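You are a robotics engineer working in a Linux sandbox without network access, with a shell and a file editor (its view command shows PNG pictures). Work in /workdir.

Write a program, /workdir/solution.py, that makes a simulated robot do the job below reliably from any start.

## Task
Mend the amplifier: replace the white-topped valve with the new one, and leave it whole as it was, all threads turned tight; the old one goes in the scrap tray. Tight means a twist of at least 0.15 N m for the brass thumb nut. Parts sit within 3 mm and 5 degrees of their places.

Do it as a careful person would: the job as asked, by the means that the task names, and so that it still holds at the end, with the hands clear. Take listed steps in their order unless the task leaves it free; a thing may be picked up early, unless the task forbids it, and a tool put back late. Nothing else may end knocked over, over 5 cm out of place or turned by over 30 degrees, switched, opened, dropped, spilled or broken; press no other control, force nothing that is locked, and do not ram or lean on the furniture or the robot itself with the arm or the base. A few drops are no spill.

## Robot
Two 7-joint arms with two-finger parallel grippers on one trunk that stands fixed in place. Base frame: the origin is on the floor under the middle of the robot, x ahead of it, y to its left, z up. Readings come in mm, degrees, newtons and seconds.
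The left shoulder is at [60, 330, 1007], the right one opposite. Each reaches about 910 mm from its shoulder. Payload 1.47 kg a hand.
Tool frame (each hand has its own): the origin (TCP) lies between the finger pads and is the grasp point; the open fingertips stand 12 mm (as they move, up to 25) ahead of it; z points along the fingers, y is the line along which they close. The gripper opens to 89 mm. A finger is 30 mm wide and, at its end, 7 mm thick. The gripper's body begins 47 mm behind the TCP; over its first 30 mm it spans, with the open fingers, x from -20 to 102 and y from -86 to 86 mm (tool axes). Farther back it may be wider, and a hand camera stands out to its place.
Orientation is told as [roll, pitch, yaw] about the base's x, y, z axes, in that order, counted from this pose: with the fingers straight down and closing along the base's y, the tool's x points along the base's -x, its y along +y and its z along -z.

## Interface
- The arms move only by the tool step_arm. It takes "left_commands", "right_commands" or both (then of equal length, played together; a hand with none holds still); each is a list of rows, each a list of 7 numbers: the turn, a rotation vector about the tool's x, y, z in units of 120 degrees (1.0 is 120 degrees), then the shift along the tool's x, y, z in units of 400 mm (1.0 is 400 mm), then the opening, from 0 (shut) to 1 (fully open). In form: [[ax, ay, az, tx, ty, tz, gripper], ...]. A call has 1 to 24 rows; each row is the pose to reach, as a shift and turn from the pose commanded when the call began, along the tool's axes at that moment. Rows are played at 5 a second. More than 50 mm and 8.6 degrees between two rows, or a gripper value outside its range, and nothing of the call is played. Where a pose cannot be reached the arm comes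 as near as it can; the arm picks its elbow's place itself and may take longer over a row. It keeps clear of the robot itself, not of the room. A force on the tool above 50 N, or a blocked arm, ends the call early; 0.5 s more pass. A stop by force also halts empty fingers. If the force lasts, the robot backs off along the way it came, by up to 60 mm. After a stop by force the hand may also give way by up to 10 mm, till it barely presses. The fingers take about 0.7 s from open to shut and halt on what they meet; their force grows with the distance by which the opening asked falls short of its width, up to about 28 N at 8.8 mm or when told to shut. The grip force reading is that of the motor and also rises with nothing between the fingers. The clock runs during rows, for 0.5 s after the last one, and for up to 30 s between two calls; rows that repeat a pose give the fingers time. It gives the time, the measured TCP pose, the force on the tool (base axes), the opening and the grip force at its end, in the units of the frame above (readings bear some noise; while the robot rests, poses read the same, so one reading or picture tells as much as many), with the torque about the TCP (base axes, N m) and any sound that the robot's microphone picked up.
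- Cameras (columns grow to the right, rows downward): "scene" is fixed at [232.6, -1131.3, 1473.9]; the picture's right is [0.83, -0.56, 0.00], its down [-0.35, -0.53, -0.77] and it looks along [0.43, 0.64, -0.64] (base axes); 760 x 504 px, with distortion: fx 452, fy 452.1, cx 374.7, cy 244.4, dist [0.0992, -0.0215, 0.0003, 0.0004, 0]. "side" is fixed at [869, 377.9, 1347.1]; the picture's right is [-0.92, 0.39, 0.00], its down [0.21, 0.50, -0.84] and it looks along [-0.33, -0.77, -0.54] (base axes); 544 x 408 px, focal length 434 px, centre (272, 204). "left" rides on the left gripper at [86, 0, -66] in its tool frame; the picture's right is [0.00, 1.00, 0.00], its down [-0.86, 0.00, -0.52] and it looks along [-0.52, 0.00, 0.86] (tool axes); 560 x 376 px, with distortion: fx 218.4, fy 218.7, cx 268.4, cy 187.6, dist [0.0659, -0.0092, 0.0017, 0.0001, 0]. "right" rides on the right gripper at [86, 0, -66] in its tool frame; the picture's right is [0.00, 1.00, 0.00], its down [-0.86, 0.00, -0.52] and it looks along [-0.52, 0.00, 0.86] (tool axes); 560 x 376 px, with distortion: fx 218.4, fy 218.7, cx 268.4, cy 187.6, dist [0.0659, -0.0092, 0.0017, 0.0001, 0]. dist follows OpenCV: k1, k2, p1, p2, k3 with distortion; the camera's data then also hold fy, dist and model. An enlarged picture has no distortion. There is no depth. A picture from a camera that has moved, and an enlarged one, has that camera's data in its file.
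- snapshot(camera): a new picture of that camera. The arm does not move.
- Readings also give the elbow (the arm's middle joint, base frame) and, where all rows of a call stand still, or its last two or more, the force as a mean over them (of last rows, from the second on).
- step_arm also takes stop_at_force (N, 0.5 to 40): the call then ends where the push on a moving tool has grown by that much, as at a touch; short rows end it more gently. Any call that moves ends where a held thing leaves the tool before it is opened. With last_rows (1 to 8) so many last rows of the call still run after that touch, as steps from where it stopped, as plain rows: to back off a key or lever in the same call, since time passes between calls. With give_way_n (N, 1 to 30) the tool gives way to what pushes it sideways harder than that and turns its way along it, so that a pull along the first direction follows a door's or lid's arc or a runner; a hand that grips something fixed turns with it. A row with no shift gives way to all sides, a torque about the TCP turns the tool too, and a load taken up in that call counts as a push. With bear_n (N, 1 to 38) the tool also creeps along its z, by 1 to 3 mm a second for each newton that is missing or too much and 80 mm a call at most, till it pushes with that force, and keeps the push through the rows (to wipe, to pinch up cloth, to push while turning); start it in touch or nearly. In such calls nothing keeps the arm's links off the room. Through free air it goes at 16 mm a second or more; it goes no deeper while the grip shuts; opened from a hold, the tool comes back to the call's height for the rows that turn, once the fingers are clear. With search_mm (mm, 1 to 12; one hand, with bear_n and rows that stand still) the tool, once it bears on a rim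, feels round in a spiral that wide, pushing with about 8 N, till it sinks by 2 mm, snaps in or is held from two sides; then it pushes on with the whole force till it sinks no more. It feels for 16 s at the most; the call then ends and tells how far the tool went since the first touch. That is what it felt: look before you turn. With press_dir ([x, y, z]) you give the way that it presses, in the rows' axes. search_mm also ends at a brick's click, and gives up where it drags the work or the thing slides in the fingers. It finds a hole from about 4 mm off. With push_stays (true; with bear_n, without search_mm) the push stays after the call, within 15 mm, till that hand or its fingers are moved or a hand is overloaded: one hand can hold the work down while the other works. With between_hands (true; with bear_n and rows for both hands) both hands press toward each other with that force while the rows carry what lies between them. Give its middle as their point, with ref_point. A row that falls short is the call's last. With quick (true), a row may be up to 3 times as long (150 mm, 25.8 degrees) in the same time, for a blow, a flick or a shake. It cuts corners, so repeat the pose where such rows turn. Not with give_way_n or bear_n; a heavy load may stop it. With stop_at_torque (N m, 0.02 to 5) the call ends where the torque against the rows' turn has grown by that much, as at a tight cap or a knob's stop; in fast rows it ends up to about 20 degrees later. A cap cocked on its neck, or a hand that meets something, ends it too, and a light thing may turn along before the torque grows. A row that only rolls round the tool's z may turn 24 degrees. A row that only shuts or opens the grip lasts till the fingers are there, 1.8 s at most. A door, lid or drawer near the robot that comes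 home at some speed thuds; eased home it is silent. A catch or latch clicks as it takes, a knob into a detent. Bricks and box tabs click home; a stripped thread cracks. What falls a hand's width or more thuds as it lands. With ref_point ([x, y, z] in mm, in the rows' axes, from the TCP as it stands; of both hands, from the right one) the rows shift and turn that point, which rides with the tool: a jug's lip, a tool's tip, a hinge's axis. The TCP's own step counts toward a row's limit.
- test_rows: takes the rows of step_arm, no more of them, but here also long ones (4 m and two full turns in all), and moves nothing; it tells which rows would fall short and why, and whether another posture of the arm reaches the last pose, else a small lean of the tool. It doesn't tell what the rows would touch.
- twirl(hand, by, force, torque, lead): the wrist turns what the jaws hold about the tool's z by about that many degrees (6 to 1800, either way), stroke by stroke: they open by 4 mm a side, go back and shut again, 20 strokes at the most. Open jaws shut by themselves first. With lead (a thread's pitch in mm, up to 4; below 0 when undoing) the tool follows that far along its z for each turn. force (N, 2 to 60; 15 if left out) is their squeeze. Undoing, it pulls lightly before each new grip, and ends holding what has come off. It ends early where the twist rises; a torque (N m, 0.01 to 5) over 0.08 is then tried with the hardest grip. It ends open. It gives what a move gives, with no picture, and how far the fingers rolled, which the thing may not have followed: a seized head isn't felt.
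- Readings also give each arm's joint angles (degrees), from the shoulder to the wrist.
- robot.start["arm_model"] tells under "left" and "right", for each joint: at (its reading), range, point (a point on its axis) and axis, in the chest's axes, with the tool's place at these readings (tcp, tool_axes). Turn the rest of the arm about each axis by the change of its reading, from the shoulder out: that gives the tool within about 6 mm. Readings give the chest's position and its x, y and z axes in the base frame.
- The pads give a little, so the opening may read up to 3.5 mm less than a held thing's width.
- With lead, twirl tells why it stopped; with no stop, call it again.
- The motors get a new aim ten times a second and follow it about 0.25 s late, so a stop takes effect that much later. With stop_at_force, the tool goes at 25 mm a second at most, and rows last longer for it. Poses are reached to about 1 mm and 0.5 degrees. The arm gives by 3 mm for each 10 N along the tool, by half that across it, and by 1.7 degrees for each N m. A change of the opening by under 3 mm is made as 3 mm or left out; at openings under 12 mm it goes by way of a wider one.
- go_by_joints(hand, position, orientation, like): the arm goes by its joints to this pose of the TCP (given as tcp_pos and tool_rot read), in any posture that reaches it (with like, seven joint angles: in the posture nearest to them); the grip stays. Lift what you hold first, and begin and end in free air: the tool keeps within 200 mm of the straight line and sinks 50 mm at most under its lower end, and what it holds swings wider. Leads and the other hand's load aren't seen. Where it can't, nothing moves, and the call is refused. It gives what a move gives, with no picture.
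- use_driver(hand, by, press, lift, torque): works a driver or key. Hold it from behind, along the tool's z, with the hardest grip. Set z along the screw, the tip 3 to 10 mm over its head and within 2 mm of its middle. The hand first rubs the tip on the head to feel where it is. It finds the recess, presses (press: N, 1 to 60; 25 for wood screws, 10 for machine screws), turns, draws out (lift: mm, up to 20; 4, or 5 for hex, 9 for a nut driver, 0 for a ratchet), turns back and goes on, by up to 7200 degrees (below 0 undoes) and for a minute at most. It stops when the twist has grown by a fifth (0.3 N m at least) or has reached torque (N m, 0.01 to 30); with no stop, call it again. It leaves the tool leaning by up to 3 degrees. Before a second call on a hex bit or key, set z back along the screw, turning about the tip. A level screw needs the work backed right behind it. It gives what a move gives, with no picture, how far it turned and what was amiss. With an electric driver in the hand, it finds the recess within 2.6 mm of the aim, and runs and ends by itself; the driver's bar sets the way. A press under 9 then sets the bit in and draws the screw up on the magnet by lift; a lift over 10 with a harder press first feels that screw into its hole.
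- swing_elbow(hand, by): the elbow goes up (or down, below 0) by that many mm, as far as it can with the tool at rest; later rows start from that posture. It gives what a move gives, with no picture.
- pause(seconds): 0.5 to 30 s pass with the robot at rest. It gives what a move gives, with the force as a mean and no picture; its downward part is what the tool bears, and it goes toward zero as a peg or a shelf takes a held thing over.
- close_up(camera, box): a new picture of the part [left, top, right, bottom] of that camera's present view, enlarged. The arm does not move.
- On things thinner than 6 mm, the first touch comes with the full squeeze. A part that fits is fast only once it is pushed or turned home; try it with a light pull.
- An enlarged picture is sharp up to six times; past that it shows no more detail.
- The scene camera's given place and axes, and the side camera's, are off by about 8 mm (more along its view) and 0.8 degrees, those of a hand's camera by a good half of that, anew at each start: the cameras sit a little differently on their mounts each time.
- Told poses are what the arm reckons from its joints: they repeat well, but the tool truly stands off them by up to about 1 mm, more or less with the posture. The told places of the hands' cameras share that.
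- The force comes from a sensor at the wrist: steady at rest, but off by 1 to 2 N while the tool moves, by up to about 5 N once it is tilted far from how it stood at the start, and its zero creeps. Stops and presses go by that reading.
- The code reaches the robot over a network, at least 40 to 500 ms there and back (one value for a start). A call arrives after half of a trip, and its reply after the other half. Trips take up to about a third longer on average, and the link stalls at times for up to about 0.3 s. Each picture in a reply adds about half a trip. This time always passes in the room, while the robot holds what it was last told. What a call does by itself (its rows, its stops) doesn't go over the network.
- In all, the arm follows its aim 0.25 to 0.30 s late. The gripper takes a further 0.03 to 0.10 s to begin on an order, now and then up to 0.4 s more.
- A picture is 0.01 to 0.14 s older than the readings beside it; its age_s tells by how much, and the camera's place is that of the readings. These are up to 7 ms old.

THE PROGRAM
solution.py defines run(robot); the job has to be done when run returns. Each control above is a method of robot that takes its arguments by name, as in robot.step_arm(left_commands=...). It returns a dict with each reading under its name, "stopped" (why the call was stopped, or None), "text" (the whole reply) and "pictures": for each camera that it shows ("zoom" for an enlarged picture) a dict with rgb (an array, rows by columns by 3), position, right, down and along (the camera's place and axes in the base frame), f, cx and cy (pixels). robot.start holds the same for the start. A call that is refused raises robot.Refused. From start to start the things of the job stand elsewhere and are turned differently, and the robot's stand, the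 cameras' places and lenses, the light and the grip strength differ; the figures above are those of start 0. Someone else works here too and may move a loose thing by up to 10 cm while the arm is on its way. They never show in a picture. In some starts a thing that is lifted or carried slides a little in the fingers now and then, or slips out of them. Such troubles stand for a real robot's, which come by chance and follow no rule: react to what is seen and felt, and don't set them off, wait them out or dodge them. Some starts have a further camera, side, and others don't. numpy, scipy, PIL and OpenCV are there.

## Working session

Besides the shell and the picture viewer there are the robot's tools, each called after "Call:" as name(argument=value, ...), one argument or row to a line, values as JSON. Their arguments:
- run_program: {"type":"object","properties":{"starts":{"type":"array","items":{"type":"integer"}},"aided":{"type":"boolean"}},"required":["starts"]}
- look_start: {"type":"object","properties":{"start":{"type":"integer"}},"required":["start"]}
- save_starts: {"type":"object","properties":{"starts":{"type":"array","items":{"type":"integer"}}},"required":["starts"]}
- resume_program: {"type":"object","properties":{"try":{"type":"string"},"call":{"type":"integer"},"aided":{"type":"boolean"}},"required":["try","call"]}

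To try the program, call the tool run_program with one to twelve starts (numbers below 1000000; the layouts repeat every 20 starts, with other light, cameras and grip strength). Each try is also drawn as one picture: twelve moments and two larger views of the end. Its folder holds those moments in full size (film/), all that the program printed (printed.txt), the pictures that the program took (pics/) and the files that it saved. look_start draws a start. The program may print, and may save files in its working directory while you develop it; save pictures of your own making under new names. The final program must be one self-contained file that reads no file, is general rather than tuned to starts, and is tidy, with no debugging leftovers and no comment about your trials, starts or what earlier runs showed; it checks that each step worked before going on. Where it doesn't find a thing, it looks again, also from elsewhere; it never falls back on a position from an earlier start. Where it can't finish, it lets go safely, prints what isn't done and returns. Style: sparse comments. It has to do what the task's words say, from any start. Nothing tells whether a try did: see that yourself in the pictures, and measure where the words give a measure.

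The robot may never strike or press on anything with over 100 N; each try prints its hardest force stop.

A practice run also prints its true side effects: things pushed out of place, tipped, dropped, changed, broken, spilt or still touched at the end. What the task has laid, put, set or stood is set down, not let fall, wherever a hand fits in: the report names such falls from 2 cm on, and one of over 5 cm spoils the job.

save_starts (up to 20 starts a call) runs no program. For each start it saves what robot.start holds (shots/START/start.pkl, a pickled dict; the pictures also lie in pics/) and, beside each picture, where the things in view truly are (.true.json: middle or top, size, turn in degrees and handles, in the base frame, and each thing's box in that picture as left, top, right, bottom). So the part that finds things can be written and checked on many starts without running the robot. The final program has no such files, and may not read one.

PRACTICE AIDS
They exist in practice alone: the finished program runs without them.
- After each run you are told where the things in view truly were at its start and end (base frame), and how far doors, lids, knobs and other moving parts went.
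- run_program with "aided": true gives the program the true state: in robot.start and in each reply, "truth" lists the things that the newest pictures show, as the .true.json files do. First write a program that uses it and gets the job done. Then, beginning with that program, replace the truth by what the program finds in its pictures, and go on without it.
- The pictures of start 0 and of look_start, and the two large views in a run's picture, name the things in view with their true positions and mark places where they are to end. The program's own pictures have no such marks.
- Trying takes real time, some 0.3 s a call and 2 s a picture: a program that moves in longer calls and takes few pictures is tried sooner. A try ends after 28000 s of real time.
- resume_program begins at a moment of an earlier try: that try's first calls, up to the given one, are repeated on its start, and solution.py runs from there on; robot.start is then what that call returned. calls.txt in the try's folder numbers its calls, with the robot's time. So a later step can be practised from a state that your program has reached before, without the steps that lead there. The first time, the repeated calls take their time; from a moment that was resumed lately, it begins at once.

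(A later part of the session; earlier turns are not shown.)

Call:
run_program(
  starts=[1,2,5,6,8,9,10,12,13,15,16,17],
  aided=true,
)

```text
start 1: the program ran to its end; ended at 40 s after 12 calls; force stops 0; side effects: none; picture: runs/014_start1/film.png
truly, at the start (base frame, mm): valve power amplifier middle [405.0, -480.0, 821.0], turned -141.0 degrees; retaining bar middle [380.0, -448.0, 884.0], turned -141.0 degrees; valve middle [408.0, -426.0, 840.0], turned -141.0 degrees; valve middle [191.0, -714.0, 755.0], turned -137.0 degrees; brass thumb nut middle [444.0, -397.0, 897.0], turned -141.0 degrees; brass thumb nut middle [316.0, -500.0, 897.0], turned -141.0 degrees; white-topped valve middle [352.0, -471.0, 840.0], turned -141.0 degrees; poweramp scrap top [659.0, -165.0, 744.0], turned -133.0 degrees; power amplifier level knob middle [291.0, -453.0, 771.0], turned to 100.0 degrees (shut 0.0, open 270.0); power amplifier presence knob middle [256.0, -482.0, 771.0], turned to 100.0 degrees (shut 0.0, open 270.0); valve holder middle [250.0, -646.0, 752.0], turned -135.0 degrees; amplifier leaflet middle [636.0, -668.0, 873.0], turned -151.0 degrees
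truly, at the end (base frame, mm): valve power amplifier middle [405.0, -480.0, 821.0], turned -141.0 degrees; retaining bar middle [380.0, -448.0, 884.0], turned -141.0 degrees; valve middle [408.0, -426.0, 840.0], turned -141.0 degrees; valve middle [191.0, -714.0, 755.0], turned -137.0 degrees; brass thumb nut middle [444.0, -397.0, 897.0], turned -141.0 degrees; brass thumb nut middle [316.0, -500.0, 897.0], turned -141.0 degrees; white-topped valve middle [352.0, -471.0, 840.0], turned -141.0 degrees; poweramp scrap top [659.0, -165.0, 744.0], turned -133.0 degrees; valve holder middle [250.0, -646.0, 752.0], turned -135.0 degrees; power amplifier presence knob middle [256.0, -482.0, 771.0], turned to 100.0 degrees (shut 0.0, open 270.0); power amplifier level knob middle [291.0, -453.0, 771.0], turned to 100.0 degrees (shut 0.0, open 270.0); green mini plug middle [256.0, -867.0, 754.0], turned -135.0 degrees; green mini plug middle [231.0, -892.0, 754.0], turned -135.0 degrees; yellow mini plug middle [206.0, -916.0, 754.0], turned -135.0 degrees; yellow mini plug middle [181.0, -942.0, 754.0], turned -135.0 degrees; red mini plug middle [157.0, -966.0, 754.0], turned -135.0 degrees
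truly, parts that move: power amplifier level knob turns from 0 (shut) to 270 (open) degrees: 100 at the start, 100 to 100 on the way, 100 at the end; power amplifier presence knob turns from 0 (shut) to 270 (open) degrees: 100 at the start, 100 to 100 on the way, 100 at the end
CRASH find the new valve, its holder and the tray n placed
    centres = apply(T, balls[:, :3])
  File "solution.py", line 62, in apply
    return np.asarray(points, float) @ np.swapaxes(T[..., :3, :3], -1, -2) + pos(T)[..., None, :]
                                                   ~^^^^^^^^^^^^^
TypeError: 'NoneType' object is not subscriptable

start 2: the program ran to its end; ended at 43 s after 12 calls; force stops 0; side effects: none; picture: runs/014_start2/film.png
truly, at the start (base frame, mm): valve power amplifier middle [694.0, -275.0, 821.0], turned -82.0 degrees; retaining bar middle [654.0, -281.0, 884.0], turned -82.0 degrees; valve middle [649.0, -245.0, 840.0], turned -82.0 degrees; valve middle [663.0, -617.0, 761.0], turned 49.0 degrees; brass thumb nut middle [643.0, -199.0, 897.0], turned -82.0 degrees; brass thumb nut middle [665.0, -362.0, 897.0], turned -82.0 degrees; white-topped valve middle [659.0, -316.0, 840.0], turned -82.0 degrees; poweramp scrap top [631.0, 64.0, 744.0], turned -76.0 degrees; power amplifier presence knob middle [618.0, -404.0, 771.0], turned to 100.0 degrees (shut 0.0, open 270.0); power amplifier level knob middle [612.0, -359.0, 771.0], turned to 100.0 degrees (shut 0.0, open 270.0); scrap tray middle [631.0, 64.0, 755.0], turned -76.0 degrees; valve holder middle [626.0, -593.0, 752.0], turned -99.0 degrees
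truly, at the end (base frame, mm): valve power amplifier middle [694.0, -275.0, 821.0], turned -82.0 degrees; retaining bar middle [654.0, -281.0, 884.0], turned -82.0 degrees; valve middle [649.0, -245.0, 840.0], turned -82.0 degrees; valve middle [663.0, -617.0, 761.0], turned 49.0 degrees; brass thumb nut middle [643.0, -199.0, 897.0], turned -82.0 degrees; brass thumb nut middle [665.0, -362.0, 897.0], turned -82.0 degrees; white-topped valve middle [659.0, -316.0, 840.0], turned -82.0 degrees; poweramp scrap top [631.0, 64.0, 744.0], turned -76.0 degrees; valve holder middle [626.0, -593.0, 752.0], turned -99.0 degrees; power amplifier presence knob middle [618.0, -404.0, 771.0], turned to 100.0 degrees (shut 0.0, open 270.0); power amplifier level knob middle [612.0, -359.0, 771.0], turned to 100.0 degrees (shut 0.0, open 270.0); green mini plug middle [794.0, -732.0, 754.0], turned -90.0 degrees; green mini plug middle [794.0, -768.0, 754.0], turned -90.0 degrees; yellow mini plug middle [794.0, -802.0, 754.0], turned -90.0 degrees; yellow mini plug middle [794.0, -838.0, 754.0], turned -90.0 degrees; red mini plug middle [794.0, -872.0, 754.0], turned -90.0 degrees
truly, parts that move: power amplifier presence knob turns from 0 (shut) to 270 (open) degrees: 100 at the start, 100 to 100 on the way, 100 at the end; power amplifier level knob turns from 0 (shut) to 270 (open) degrees: 100 at the start, 100 to 100 on the way, 100 at the end
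CRASH find the new valve, its holder and the tray n placed
    centres = apply(T, balls[:, :3])
  File "solution.py", line 62, in apply
    return np.asarray(points, float) @ np.swapaxes(T[..., :3, :3], -1, -2) + pos(T)[..., None, :]
                                                   ~^^^^^^^^^^^^^
TypeError: 'NoneType' object is not subscriptable

start 5: the program ran to its end; ended at 40 s after 13 calls; force stops 0; side effects: none; picture: runs/014_start5/film.png
truly, at the start (base frame, mm): valve power amplifier middle [667.0, -226.0, 821.0], turned -111.0 degrees; retaining bar middle [630.0, -211.0, 884.0], turned -111.0 degrees; valve middle [643.0, -178.0, 840.0], turned -111.0 degrees; valve middle [755.0, -505.0, 755.0], turned 176.0 degrees; brass thumb nut middle [659.0, -135.0, 897.0], turned -111.0 degrees; brass thumb nut middle [600.0, -288.0, 897.0], turned -111.0 degrees; white-topped valve middle [617.0, -245.0, 840.0], turned -111.0 degrees; poweramp scrap top [619.0, 146.0, 744.0], turned -99.0 degrees
truly, at the end (base frame, mm): valve power amplifier middle [667.0, -226.0, 821.0], turned -111.0 degrees; retaining bar middle [630.0, -211.0, 884.0], turned -111.0 degrees; valve middle [643.0, -178.0, 840.0], turned -111.0 degrees; valve middle [755.0, -505.0, 755.0], turned 176.0 degrees; brass thumb nut middle [659.0, -135.0, 897.0], turned -111.0 degrees; brass thumb nut middle [600.0, -288.0, 897.0], turned -111.0 degrees; white-topped valve middle [617.0, -245.0, 840.0], turned -111.0 degrees; poweramp scrap top [619.0, 146.0, 744.0], turned -99.0 degrees; valve holder middle [642.0, -470.0, 752.0], turned -81.0 degrees; power amplifier presence knob middle [539.0, -302.0, 771.0], turned to 100.0 degrees (shut 0.0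, open 270.0); power amplifier level knob middle [555.0, -260.0, 771.0], turned to 100.0 degrees (shut 0.0, open 270.0); green mini plug middle [794.0, -632.0, 754.0], turned -90.0 degrees; green mini plug middle [794.0, -668.0, 754.0], turned -90.0 degrees; yellow mini plug middle [794.0, -702.0, 754.0], turned -90.0 degrees; yellow mini plug middle [794.0, -738.0, 754.0], turned -90.0 degrees; green synth cable middle [905.0, -650.0, 751.0]
truly, parts that move: power amplifier level knob turns from 0 (shut) to 270 (open) degrees: 100 at the start, 100 to 100 on the way, 100 at the end; power amplifier presence knob turns from 0 (shut) to 270 (open) degrees: 100 at the start, 100 to 100 on the way, 100 at the end
CRASH find the new valve, its holder and the tray n placed
    centres = apply(T, balls[:, :3])
  File "solution.py", line 62, in apply
    return np.asarray(points, float) @ np.swapaxes(T[..., :3, :3], -1, -2) + pos(T)[..., None, :]
                                                   ~^^^^^^^^^^^^^
TypeError: 'NoneType' object is not subscriptable

start 6: the program ran to its end; ended at 66 s after 22 calls; force stops 0; side effects: none; picture: runs/014_start6/film.png
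truly, at the start (base frame, mm): valve power amplifier middle [696.0, 86.0, 821.0], turned -104.0 degrees; retaining bar middle [657.0, 96.0, 884.0], turned -104.0 degrees; valve middle [666.0, 131.0, 840.0], turned -104.0 degrees; valve middle [556.0, -220.0, 755.0], turned -54.0 degrees; brass thumb nut middle [677.0, 175.0, 897.0], turned -104.0 degrees; brass thumb nut middle [637.0, 16.0, 897.0], turned -104.0 degrees; white-topped valve middle [648.0, 61.0, 840.0], turned -104.0 degrees; poweramp scrap top [630.0, 399.0, 744.0], turned -92.0 degrees; power amplifier presence knob middle [578.0, -5.0, 771.0], turned to 100.0 degrees (shut 0.0, open 270.0); power amplifier level knob middle [589.0, 38.0, 771.0], turned to 100.0 degrees (shut 0.0, open 270.0)
truly, at the end (base frame, mm): valve power amplifier middle [696.0, 86.0, 821.0], turned -104.0 degrees; retaining bar middle [657.0, 96.0, 884.0], turned -104.0 degrees; valve middle [666.0, 131.0, 840.0], turned -104.0 degrees; valve middle [556.0, -220.0, 755.0], turned -54.0 degrees; brass thumb nut middle [677.0, 175.0, 897.0], turned -104.0 degrees; brass thumb nut middle [637.0, 16.0, 897.0], turned -104.0 degrees; white-topped valve middle [648.0, 61.0, 840.0], turned -104.0 degrees; poweramp scrap top [630.0, 399.0, 744.0], turned -92.0 degrees; valve holder middle [633.0, -312.0, 752.0], turned -109.0 degrees; green mini plug middle [794.0, -432.0, 754.0], turned -90.0 degrees; green mini plug middle [794.0, -468.0, 754.0], turned -90.0 degrees; yellow mini plug middle [794.0, -502.0, 754.0], turned -90.0 degrees; yellow mini plug middle [794.0, -538.0, 754.0], turned -90.0 degrees; red mini plug middle [794.0, -572.0, 754.0], turned -90.0 degrees; power amplifier presence knob middle [578.0,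 -5.0, 771.0], turned to 100.0 degrees (shut 0.0, open 270.0); green synth cable middle [905.0, -450.0, 751.0]
truly, parts that move: power amplifier presence knob turns from 0 (shut) to 270 (open) degrees: 100 at the start, 100 to 100 on the way, 100 at the end; power amplifier level knob turns from 0 (shut) to 270 (open) degrees: 100 at the start, 100 to 100 on the way, 100 at the end
CRASH find the new valve, its holder and the tray n placed
    centres = apply(T, balls[:, :3])
  File "solution.py", line 62, in apply
    return np.asarray(points, float) @ np.swapaxes(T[..., :3, :3], -1, -2) + pos(T)[..., None, :]
                                                   ~^^^^^^^^^^^^^
TypeError: 'NoneType' object is not subscriptable

start 8: the program ran to its end; ended at 43 s after 12 calls; force stops 0; side effects: none; picture: runs/014_start8/film.png
truly, at the start (base frame, mm): valve power amplifier middle [672.0, -141.0, 821.0], turned -110.0 degrees; retaining bar middle [634.0, -127.0, 884.0], turned -110.0 degrees; valve middle [647.0, -93.0, 840.0], turned -110.0 degrees; valve middle [528.0, -462.0, 755.0], turned 44.0 degrees; brass thumb nut middle [662.0, -50.0, 897.0], turned -110.0 degrees; brass thumb nut middle [607.0, -204.0, 897.0], turned -110.0 degrees; white-topped valve middle [622.0, -161.0, 840.0], turned -110.0 degrees; poweramp scrap top [656.0, 310.0, 744.0], turned -69.0 degrees; power amplifier presence knob middle [546.0, -220.0, 771.0], turned to 100.0 degrees (shut 0.0, open 270.0); power amplifier level knob middle [561.0, -177.0, 771.0], turned to 100.0 degrees (shut 0.0, open 270.0); valve holder middle [617.0, -373.0, 752.0], turned -83.0 degrees
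truly, at the end (base frame, mm): valve power amplifier middle [672.0, -141.0, 821.0], turned -110.0 degrees; retaining bar middle [634.0, -127.0, 884.0], turned -110.0 degrees; valve middle [647.0, -93.0, 840.0], turned -110.0 degrees; valve middle [528.0, -462.0, 755.0], turned 44.0 degrees; brass thumb nut middle [662.0, -50.0, 897.0], turned -110.0 degrees; brass thumb nut middle [607.0, -204.0, 897.0], turned -110.0 degrees; white-topped valve middle [622.0, -161.0, 840.0], turned -110.0 degrees; poweramp scrap top [656.0, 310.0, 744.0], turned -69.0 degrees; valve holder middle [617.0, -373.0, 752.0], turned -83.0 degrees; power amplifier presence knob middle [546.0, -220.0, 771.0], turned to 100.0 degrees (shut 0.0, open 270.0); power amplifier level knob middle [561.0, -177.0, 771.0], turned to 100.0 degrees (shut 0.0, open 270.0); green mini plug middle [794.0, -532.0, 754.0], turned -90.0 degrees; green mini plug middle [794.0, -568.0, 754.0], turned -90.0 degrees; yellow mini plug middle [794.0, -602.0, 754.0], turned -90.0 degrees; yellow mini plug middle [794.0, -638.0, 754.0], turned -90.0 degrees; red mini plug middle [794.0, -672.0, 754.0], turned -90.0 degrees
truly, parts that move: power amplifier presence knob turns from 0 (shut) to 270 (open) degrees: 100 at the start, 100 to 100 on the way, 100 at the end; power amplifier level knob turns from 0 (shut) to 270 (open) degrees: 100 at the start, 100 to 100 on the way, 100 at the end
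CRASH find the new valve, its holder and the tray n placed
    centres = apply(T, balls[:, :3])
  File "solution.py", line 62, in apply
    return np.asarray(points, float) @ np.swapaxes(T[..., :3, :3], -1, -2) + pos(T)[..., None, :]
                                                   ~^^^^^^^^^^^^^
TypeError: 'NoneType' object is not subscriptable

start 9: the program ran to its end; ended at 40 s after 12 calls; force stops 0; side effects: none; picture: runs/014_start9/film.png
truly, at the start (base frame, mm): valve power amplifier middle [579.0, -430.0, 821.0], turned -115.0 degrees; retaining bar middle [543.0, -413.0, 884.0], turned -115.0 degrees; valve middle [558.0, -381.0, 840.0], turned -115.0 degrees; valve middle [458.0, -657.0, 755.0], turned 140.0 degrees; brass thumb nut middle [578.0, -339.0, 897.0], turned -115.0 degrees; brass thumb nut middle [508.0, -487.0, 897.0], turned -115.0 degrees; white-topped valve middle [528.0, -446.0, 840.0], turned -115.0 degrees; poweramp scrap top [893.0, -92.0, 744.0], turned -124.0 degrees; yellow mini plug middle [322.0, -871.0, 754.0], turned -135.0 degrees; yellow mini plug middle [348.0, -846.0, 754.0], turned -135.0 degrees; red mini plug middle [298.0, -895.0, 754.0], turned -135.0 degrees; green mini plug middle [372.0, -822.0, 754.0], turned -135.0 degrees; red mini plug middle [273.0, -921.0, 754.0], turned -135.0 degrees; green mini plug middle [397.0, -796.0, 754.0], turned -135.0 degrees; valve holder middle [362.0, -575.0, 752.0], turned -107.0 degrees; purple mini plug middle [249.0, -945.0, 754.0], turned -135.0 degrees
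truly, at the end (base frame, mm): valve power amplifier middle [579.0, -430.0, 821.0], turned -115.0 degrees; retaining bar middle [543.0, -413.0, 884.0], turned -115.0 degrees; valve middle [558.0, -381.0, 840.0], turned -115.0 degrees; valve middle [458.0, -657.0, 755.0], turned 140.0 degrees; brass thumb nut middle [578.0, -339.0, 897.0], turned -115.0 degrees; brass thumb nut middle [508.0, -487.0, 897.0], turned -115.0 degrees; white-topped valve middle [528.0, -446.0, 840.0], turned -115.0 degrees; poweramp scrap top [893.0, -92.0, 744.0], turned -124.0 degrees; valve holder middle [362.0, -575.0, 752.0], turned -107.0 degrees; power amplifier presence knob middle [446.0, -497.0, 771.0], turned to 100.0 degrees (shut 0.0, open 270.0); power amplifier level knob middle [465.0, -456.0, 771.0], turned to 100.0 degrees (shut 0.0, open 270.0); green mini plug middle [397.0, -796.0, 754.0], turned -135.0 degrees; green mini plug middle [372.0, -822.0, 754.0], turned -135.0 degrees; yellow mini plug middle [348.0, -846.0, 754.0], turned -135.0 degrees; yellow mini plug middle [322.0, -871.0, 754.0], turned -135.0 degrees; red mini plug middle [298.0, -895.0, 754.0], turned -135.0 degrees
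truly, parts that move: power amplifier level knob turns from 0 (shut) to 270 (open) degrees: 100 at the start, 100 to 100 on the way, 100 at the end; power amplifier presence knob turns from 0 (shut) to 270 (open) degrees: 100 at the start, 100 to 100 on the way, 100 at the end
CRASH find the new valve, its holder and the tray n placed
    centres = apply(T, balls[:, :3])
  File "solution.py", line 62, in apply
    return np.asarray(points, float) @ np.swapaxes(T[..., :3, :3], -1, -2) + pos(T)[..., None, :]
                                                   ~^^^^^^^^^^^^^
TypeError: 'NoneType' object is not subscriptable

start 10: the program ran to its end; ended at 41 s after 12 calls; force stops 0; side effects: none; picture: runs/014_start10/film.png
truly, at the start (base frame, mm): valve power amplifier middle [732.0, -383.0, 821.0], turned -75.0 degrees; retaining bar middle [694.0, -394.0, 884.0], turned -75.0 degrees; valve middle [684.0, -359.0, 840.0], turned -75.0 degrees; valve middle [647.0, -677.0, 761.0], turned 128.0 degrees; brass thumb nut middle [672.0, -315.0, 897.0], turned -75.0 degrees; brass thumb nut middle [715.0, -473.0, 897.0], turned -75.0 degrees; white-topped valve middle [703.0, -428.0, 840.0], turned -75.0 degrees; poweramp scrap top [647.0, 64.0, 744.0], turned -81.0 degrees; scrap tray middle [647.0, 64.0, 755.0], turned -81.0 degrees
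truly, at the end (base frame, mm): valve power amplifier middle [732.0, -383.0, 821.0], turned -75.0 degrees; retaining bar middle [694.0, -394.0, 884.0], turned -75.0 degrees; valve middle [684.0, -359.0, 840.0], turned -75.0 degrees; valve middle [647.0, -677.0, 761.0], turned 128.0 degrees; brass thumb nut middle [672.0, -315.0, 897.0], turned -75.0 degrees; brass thumb nut middle [715.0, -473.0, 897.0], turned -75.0 degrees; white-topped valve middle [703.0, -428.0, 840.0], turned -75.0 degrees; poweramp scrap top [647.0, 64.0, 744.0], turned -81.0 degrees; valve holder middle [692.0, -664.0, 752.0], turned -85.0 degrees; power amplifier presence knob middle [674.0, -520.0, 771.0], turned to 100.0 degrees (shut 0.0, open 270.0); power amplifier level knob middle [662.0, -477.0, 771.0], turned to 100.0 degrees (shut 0.0, open 270.0); green mini plug middle [844.0, -782.0, 754.0], turned -90.0 degrees; green mini plug middle [844.0, -818.0, 754.0], turned -90.0 degrees; yellow mini plug middle [844.0, -852.0, 754.0], turned -90.0 degrees; yellow mini plug middle [844.0, -888.0, 754.0], turned -90.0 degrees; red mini plug middle [844.0, -922.0, 754.0], turned -90.0 degrees
truly, parts that move: power amplifier level knob turns from 0 (shut) to 270 (open) degrees: 100 at the start, 100 to 100 on the way, 100 at the end; power amplifier presence knob turns from 0 (shut) to 270 (open) degrees: 100 at the start, 100 to 100 on the way, 100 at the end
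CRASH find the new valve, its holder and the tray n placed
    centres = apply(T, balls[:, :3])
  File "solution.py", line 62, in apply
    return np.asarray(points, float) @ np.swapaxes(T[..., :3, :3], -1, -2) + pos(T)[..., None, :]
                                                   ~^^^^^^^^^^^^^
TypeError: 'NoneType' object is not subscriptable

start 12: the program ran to its end; ended at 74 s after 22 calls; force stops 0; side effects: none; picture: runs/014_start12/film.png
truly, at the start (base frame, mm): valve power amplifier middle [705.0, 185.0, 821.0], turned -66.0 degrees; retaining bar middle [668.0, 169.0, 884.0], turned -66.0 degrees; valve middle [654.0, 202.0, 840.0], turned -66.0 degrees; valve middle [554.0, -137.0, 755.0], turned -6.0 degrees; brass thumb nut middle [635.0, 244.0, 897.0], turned -66.0 degrees; brass thumb nut middle [702.0, 94.0, 897.0], turned -66.0 degrees; white-topped valve middle [683.0, 136.0, 840.0], turned -66.0 degrees; poweramp scrap top [657.0, 496.0, 744.0], turned -123.0 degrees; power amplifier level knob middle [650.0, 82.0, 771.0], turned to 100.0 degrees (shut 0.0, open 270.0); power amplifier presence knob middle [669.0, 41.0, 771.0], turned to 100.0 degrees (shut 0.0, open 270.0); valve holder middle [682.0, -152.0, 752.0], turned -65.0 degrees
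truly, at the end (base frame, mm): valve power amplifier middle [705.0, 185.0, 821.0], turned -66.0 degrees; retaining bar middle [668.0, 169.0, 884.0], turned -66.0 degrees; valve middle [654.0, 202.0, 840.0], turned -66.0 degrees; valve middle [554.0, -137.0, 755.0], turned -6.0 degrees; brass thumb nut middle [635.0, 244.0, 897.0], turned -66.0 degrees; brass thumb nut middle [702.0, 94.0, 897.0], turned -66.0 degrees; white-topped valve middle [683.0, 136.0, 840.0], turned -66.0 degrees; poweramp scrap top [657.0, 496.0, 744.0], turned -123.0 degrees; valve holder middle [682.0, -152.0, 752.0], turned -65.0 degrees; power amplifier presence knob middle [669.0, 41.0, 771.0], turned to 100.0 degrees (shut 0.0, open 270.0); power amplifier level knob middle [650.0, 82.0, 771.0], turned to 100.0 degrees (shut 0.0, open 270.0); green mini plug middle [844.0, -282.0, 754.0], turned -90.0 degrees; green mini plug middle [844.0, -318.0, 754.0], turned -90.0 degrees; yellow mini plug middle [844.0, -352.0, 754.0], turned -90.0 degrees; yellow mini plug middle [844.0, -388.0, 754.0], turned -90.0 degrees; red mini plug middle [844.0, -422.0, 754.0], turned -90.0 degrees
truly, parts that move: power amplifier level knob turns from 0 (shut) to 270 (open) degrees: 100 at the start, 100 to 100 on the way, 100 at the end; power amplifier presence knob turns from 0 (shut) to 270 (open) degrees: 100 at the start, 100 to 100 on the way, 100 at the end
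CRASH find the new valve, its holder and the tray n placed
    centres = apply(T, balls[:, :3])
  File "solution.py", line 62, in apply
    return np.asarray(points, float) @ np.swapaxes(T[..., :3, :3], -1, -2) + pos(T)[..., None, :]
                                                   ~^^^^^^^^^^^^^
TypeError: 'NoneType' object is not subscriptable

start 13: the program ran to its end; ended at 42 s after 13 calls; force stops 0; side effects: none; picture: runs/014_start13/film.png
truly, at the start (base frame, mm): valve power amplifier middle [702.0, -179.0, 821.0], turned -90.0 degrees; retaining bar middle [662.0, -179.0, 884.0], turned -90.0 degrees; valve middle [661.0, -143.0, 840.0], turned -90.0 degrees; valve middle [792.0, -463.0, 755.0], turned 130.0 degrees; brass thumb nut middle [661.0, -97.0, 897.0], turned -90.0 degrees; brass thumb nut middle [662.0, -261.0, 897.0], turned -90.0 degrees; white-topped valve middle [662.0, -215.0, 840.0], turned -90.0 degrees; poweramp scrap top [700.0, 252.0, 744.0], turned -93.0 degrees
truly, at the end (base frame, mm): valve power amplifier middle [702.0, -179.0, 821.0], turned -90.0 degrees; retaining bar middle [662.0, -179.0, 884.0], turned -90.0 degrees; valve middle [661.0, -143.0, 840.0], turned -90.0 degrees; valve middle [792.0, -463.0, 755.0], turned 130.0 degrees; brass thumb nut middle [661.0, -97.0, 897.0], turned -90.0 degrees; brass thumb nut middle [662.0, -261.0, 897.0], turned -90.0 degrees; white-topped valve middle [662.0, -215.0, 840.0], turned -90.0 degrees; poweramp scrap top [700.0, 252.0, 744.0], turned -93.0 degrees; valve holder middle [725.0, -389.0, 752.0], turned -84.0 degrees; power amplifier presence knob middle [610.0, -296.0, 771.0], turned to 100.0 degrees (shut 0.0, open 270.0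); power amplifier level knob middle [610.0, -251.0, 771.0], turned to 100.0 degrees (shut 0.0, open 270.0); green mini plug middle [894.0, -532.0, 754.0], turned -90.0 degrees; green mini plug middle [894.0, -568.0, 754.0], turned -90.0 degrees; yellow mini plug middle [894.0, -602.0, 754.0], turned -90.0 degrees; yellow mini plug middle [894.0, -638.0, 754.0], turned -90.0 degrees; red mini plug middle [894.0, -672.0, 754.0], turned -90.0 degrees
truly, parts that move: power amplifier level knob turns from 0 (shut) to 270 (open) degrees: 100 at the start, 100 to 100 on the way, 100 at the end; power amplifier presence knob turns from 0 (shut) to 270 (open) degrees: 100 at the start, 100 to 100 on the way, 100 at the end
CRASH find the new valve, its holder and the tray n placed
    centres = apply(T, balls[:, :3])
  File "solution.py", line 62, in apply
    return np.asarray(points, float) @ np.swapaxes(T[..., :3, :3], -1, -2) + pos(T)[..., None, :]
                                                   ~^^^^^^^^^^^^^
TypeError: 'NoneType' object is not subscriptable

start 15: the program ran to its end; ended at 43 s after 12 calls; force stops 0; side effects: none; picture: runs/014_start15/film.png
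truly, at the start (base frame, mm): valve power amplifier middle [693.0, -189.0, 821.0], turned -58.0 degrees; retaining bar middle [659.0, -210.0, 884.0], turned -58.0 degrees; valve middle [640.0, -179.0, 840.0], turned -58.0 degrees; valve middle [644.0, -405.0, 755.0], turned -93.0 degrees; brass thumb nut middle [616.0, -140.0, 897.0], turned -58.0 degrees; brass thumb nut middle [702.0, -280.0, 897.0], turned -58.0 degrees; white-topped valve middle [677.0, -240.0, 840.0], turned -58.0 degrees; poweramp scrap top [654.0, 204.0, 744.0], turned -118.0 degrees
truly, at the end (base frame, mm): valve power amplifier middle [693.0, -189.0, 821.0], turned -58.0 degrees; retaining bar middle [659.0, -210.0, 884.0], turned -58.0 degrees; valve middle [640.0, -179.0, 840.0], turned -58.0 degrees; valve middle [644.0, -405.0, 755.0], turned -93.0 degrees; brass thumb nut middle [616.0, -140.0, 897.0], turned -58.0 degrees; brass thumb nut middle [702.0, -280.0, 897.0], turned -58.0 degrees; white-topped valve middle [677.0, -240.0, 840.0], turned -58.0 degrees; poweramp scrap top [654.0, 204.0, 744.0], turned -118.0 degrees; valve holder middle [626.0, -526.0, 752.0], turned -75.0 degrees; power amplifier presence knob middle [675.0, -337.0, 771.0], turned to 100.0 degrees (shut 0.0, open 270.0); green mini plug middle [794.0, -632.0, 754.0], turned -90.0 degrees; power amplifier level knob middle [652.0, -298.0, 771.0], turned to 100.0 degrees (shut 0.0, open 270.0); green mini plug middle [794.0, -668.0, 754.0], turned -90.0 degrees; yellow mini plug middle [794.0, -702.0, 754.0], turned -90.0 degrees; yellow mini plug middle [794.0, -738.0, 754.0], turned -90.0 degrees; red mini plug middle [794.0, -772.0, 754.0], turned -90.0 degrees
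truly, parts that move: power amplifier level knob turns from 0 (shut) to 270 (open) degrees: 100 at the start, 100 to 100 on the way, 100 at the end; power amplifier presence knob turns from 0 (shut) to 270 (open) degrees: 100 at the start, 100 to 100 on the way, 100 at the end
CRASH find the new valve, its holder and the tray n placed
    centres = apply(T, balls[:, :3])
  File "solution.py", line 62, in apply
    return np.asarray(points, float) @ np.swapaxes(T[..., :3, :3], -1, -2) + pos(T)[..., None, :]
                                                   ~^^^^^^^^^^^^^
TypeError: 'NoneType' object is not subscriptable

start 16: the program ran to its end; ended at 78 s after 22 calls; force stops 0; side effects: none; picture: runs/014_start16/film.png
truly, at the start (base frame, mm): valve power amplifier middle [648.0, 203.0, 821.0], turned -106.0 degrees; retaining bar middle [609.0, 214.0, 884.0], turned -106.0 degrees; valve middle [620.0, 249.0, 840.0], turned -106.0 degrees; valve middle [534.0, -185.0, 755.0], turned -23.0 degrees; brass thumb nut middle [633.0, 293.0, 897.0], turned -106.0 degrees; brass thumb nut middle [586.0, 136.0, 897.0], turned -106.0 degrees; white-topped valve middle [599.0, 180.0, 840.0], turned -106.0 degrees; poweramp scrap top [658.0, 469.0, 744.0], turned -67.0 degrees; scrap tray middle [658.0, 469.0, 755.0], turned -67.0 degrees
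truly, at the end (base frame, mm): valve power amplifier middle [648.0, 203.0, 821.0], turned -106.0 degrees; retaining bar middle [609.0, 214.0, 884.0], turned -106.0 degrees; valve middle [620.0, 249.0, 840.0], turned -106.0 degrees; valve middle [534.0, -185.0, 755.0], turned -23.0 degrees; brass thumb nut middle [633.0, 293.0, 897.0], turned -106.0 degrees; brass thumb nut middle [586.0, 136.0, 897.0], turned -106.0 degrees; white-topped valve middle [599.0, 180.0, 840.0], turned -106.0 degrees; poweramp scrap top [658.0, 469.0, 744.0], turned -67.0 degrees; valve holder middle [638.0, -219.0, 752.0], turned -103.0 degrees; green mini plug middle [794.0, -332.0, 754.0], turned -90.0 degrees; green mini plug middle [794.0, -368.0, 754.0], turned -90.0 degrees; yellow mini plug middle [794.0, -402.0, 754.0], turned -90.0 degrees; yellow mini plug middle [794.0, -438.0, 754.0], turned -90.0 degrees; power amplifier presence knob middle [526.0, 117.0, 771.0], turned to 100.0 degrees (shut 0.0, open 270.0); red mini plug middle [794.0, -472.0, 754.0], turned -90.0 degrees; green synth cable middle [905.0, -350.0, 751.0]
truly, parts that move: power amplifier level knob turns from 0 (shut) to 270 (open) degrees: 100 at the start, 100 to 100 on the way, 100 at the end; power amplifier presence knob turns from 0 (shut) to 270 (open) degrees: 100 at the start, 100 to 100 on the way, 100 at the end
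CRASH find the new valve, its holder and the tray n placed
    centres = apply(T, balls[:, :3])
  File "solution.py", line 62, in apply
    return np.asarray(points, float) @ np.swapaxes(T[..., :3, :3], -1, -2) + pos(T)[..., None, :]
                                                   ~^^^^^^^^^^^^^
TypeError: 'NoneType' object is not subscriptable

start 17: the program ran to its end; ended at 70 s after 23 calls; force stops 0; side effects: none; picture: runs/014_start17/film.png
truly, at the start (base frame, mm): valve power amplifier middle [679.0, 51.0, 821.0], turned -54.0 degrees; retaining bar middle [646.0, 27.0, 884.0], turned -54.0 degrees; valve middle [625.0, 57.0, 840.0], turned -54.0 degrees; valve middle [533.0, -357.0, 755.0], turned 50.0 degrees; brass thumb nut middle [599.0, 94.0, 897.0], turned -54.0 degrees; brass thumb nut middle [694.0, -39.0, 897.0], turned -54.0 degrees; white-topped valve middle [667.0, -2.0, 840.0], turned -54.0 degrees; poweramp scrap top [658.0, 396.0, 744.0], turned -87.0 degrees
truly, at the end (base frame, mm): valve power amplifier middle [679.0, 51.0, 821.0], turned -54.0 degrees; retaining bar middle [646.0, 27.0, 884.0], turned -54.0 degrees; valve middle [625.0, 57.0, 840.0], turned -54.0 degrees; valve middle [533.0, -357.0, 755.0], turned 50.0 degrees; brass thumb nut middle [599.0, 94.0, 897.0], turned -54.0 degrees; brass thumb nut middle [694.0, -39.0, 897.0], turned -54.0 degrees; white-topped valve middle [667.0, -2.0, 840.0], turned -54.0 degrees; poweramp scrap top [658.0, 396.0, 744.0], turned -87.0 degrees; valve holder middle [610.0, -257.0, 752.0], turned -80.0 degrees; power amplifier presence knob middle [672.0, -98.0, 771.0], turned to 100.0 degrees (shut 0.0, open 270.0); power amplifier level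 knob middle [646.0, -62.0, 771.0], turned to 100.0 degrees (shut 0.0, open 270.0); green mini plug middle [794.0, -432.0, 754.0], turned -90.0 degrees; green mini plug middle [794.0, -468.0, 754.0], turned -90.0 degrees; yellow mini plug middle [794.0, -502.0, 754.0], turned -90.0 degrees; yellow mini plug middle [794.0, -538.0, 754.0], turned -90.0 degrees; green synth cable middle [905.0, -450.0, 751.0]
truly, parts that move: power amplifier level knob turns from 0 (shut) to 270 (open) degrees: 100 at the start, 100 to 100 on the way, 100 at the end; power amplifier presence knob turns from 0 (shut) to 270 (open) degrees: 100 at the start, 100 to 100 on the way, 100 at the end
CRASH find the new valve, its holder and the tray n placed
    centres = apply(T, balls[:, :3])
  File "solution.py", line 62, in apply
    return np.asarray(points, float) @ np.swapaxes(T[..., :3, :3], -1, -2) + pos(T)[..., None, :]
                                                   ~^^^^^^^^^^^^^
TypeError: 'NoneType' object is not subscriptable
```

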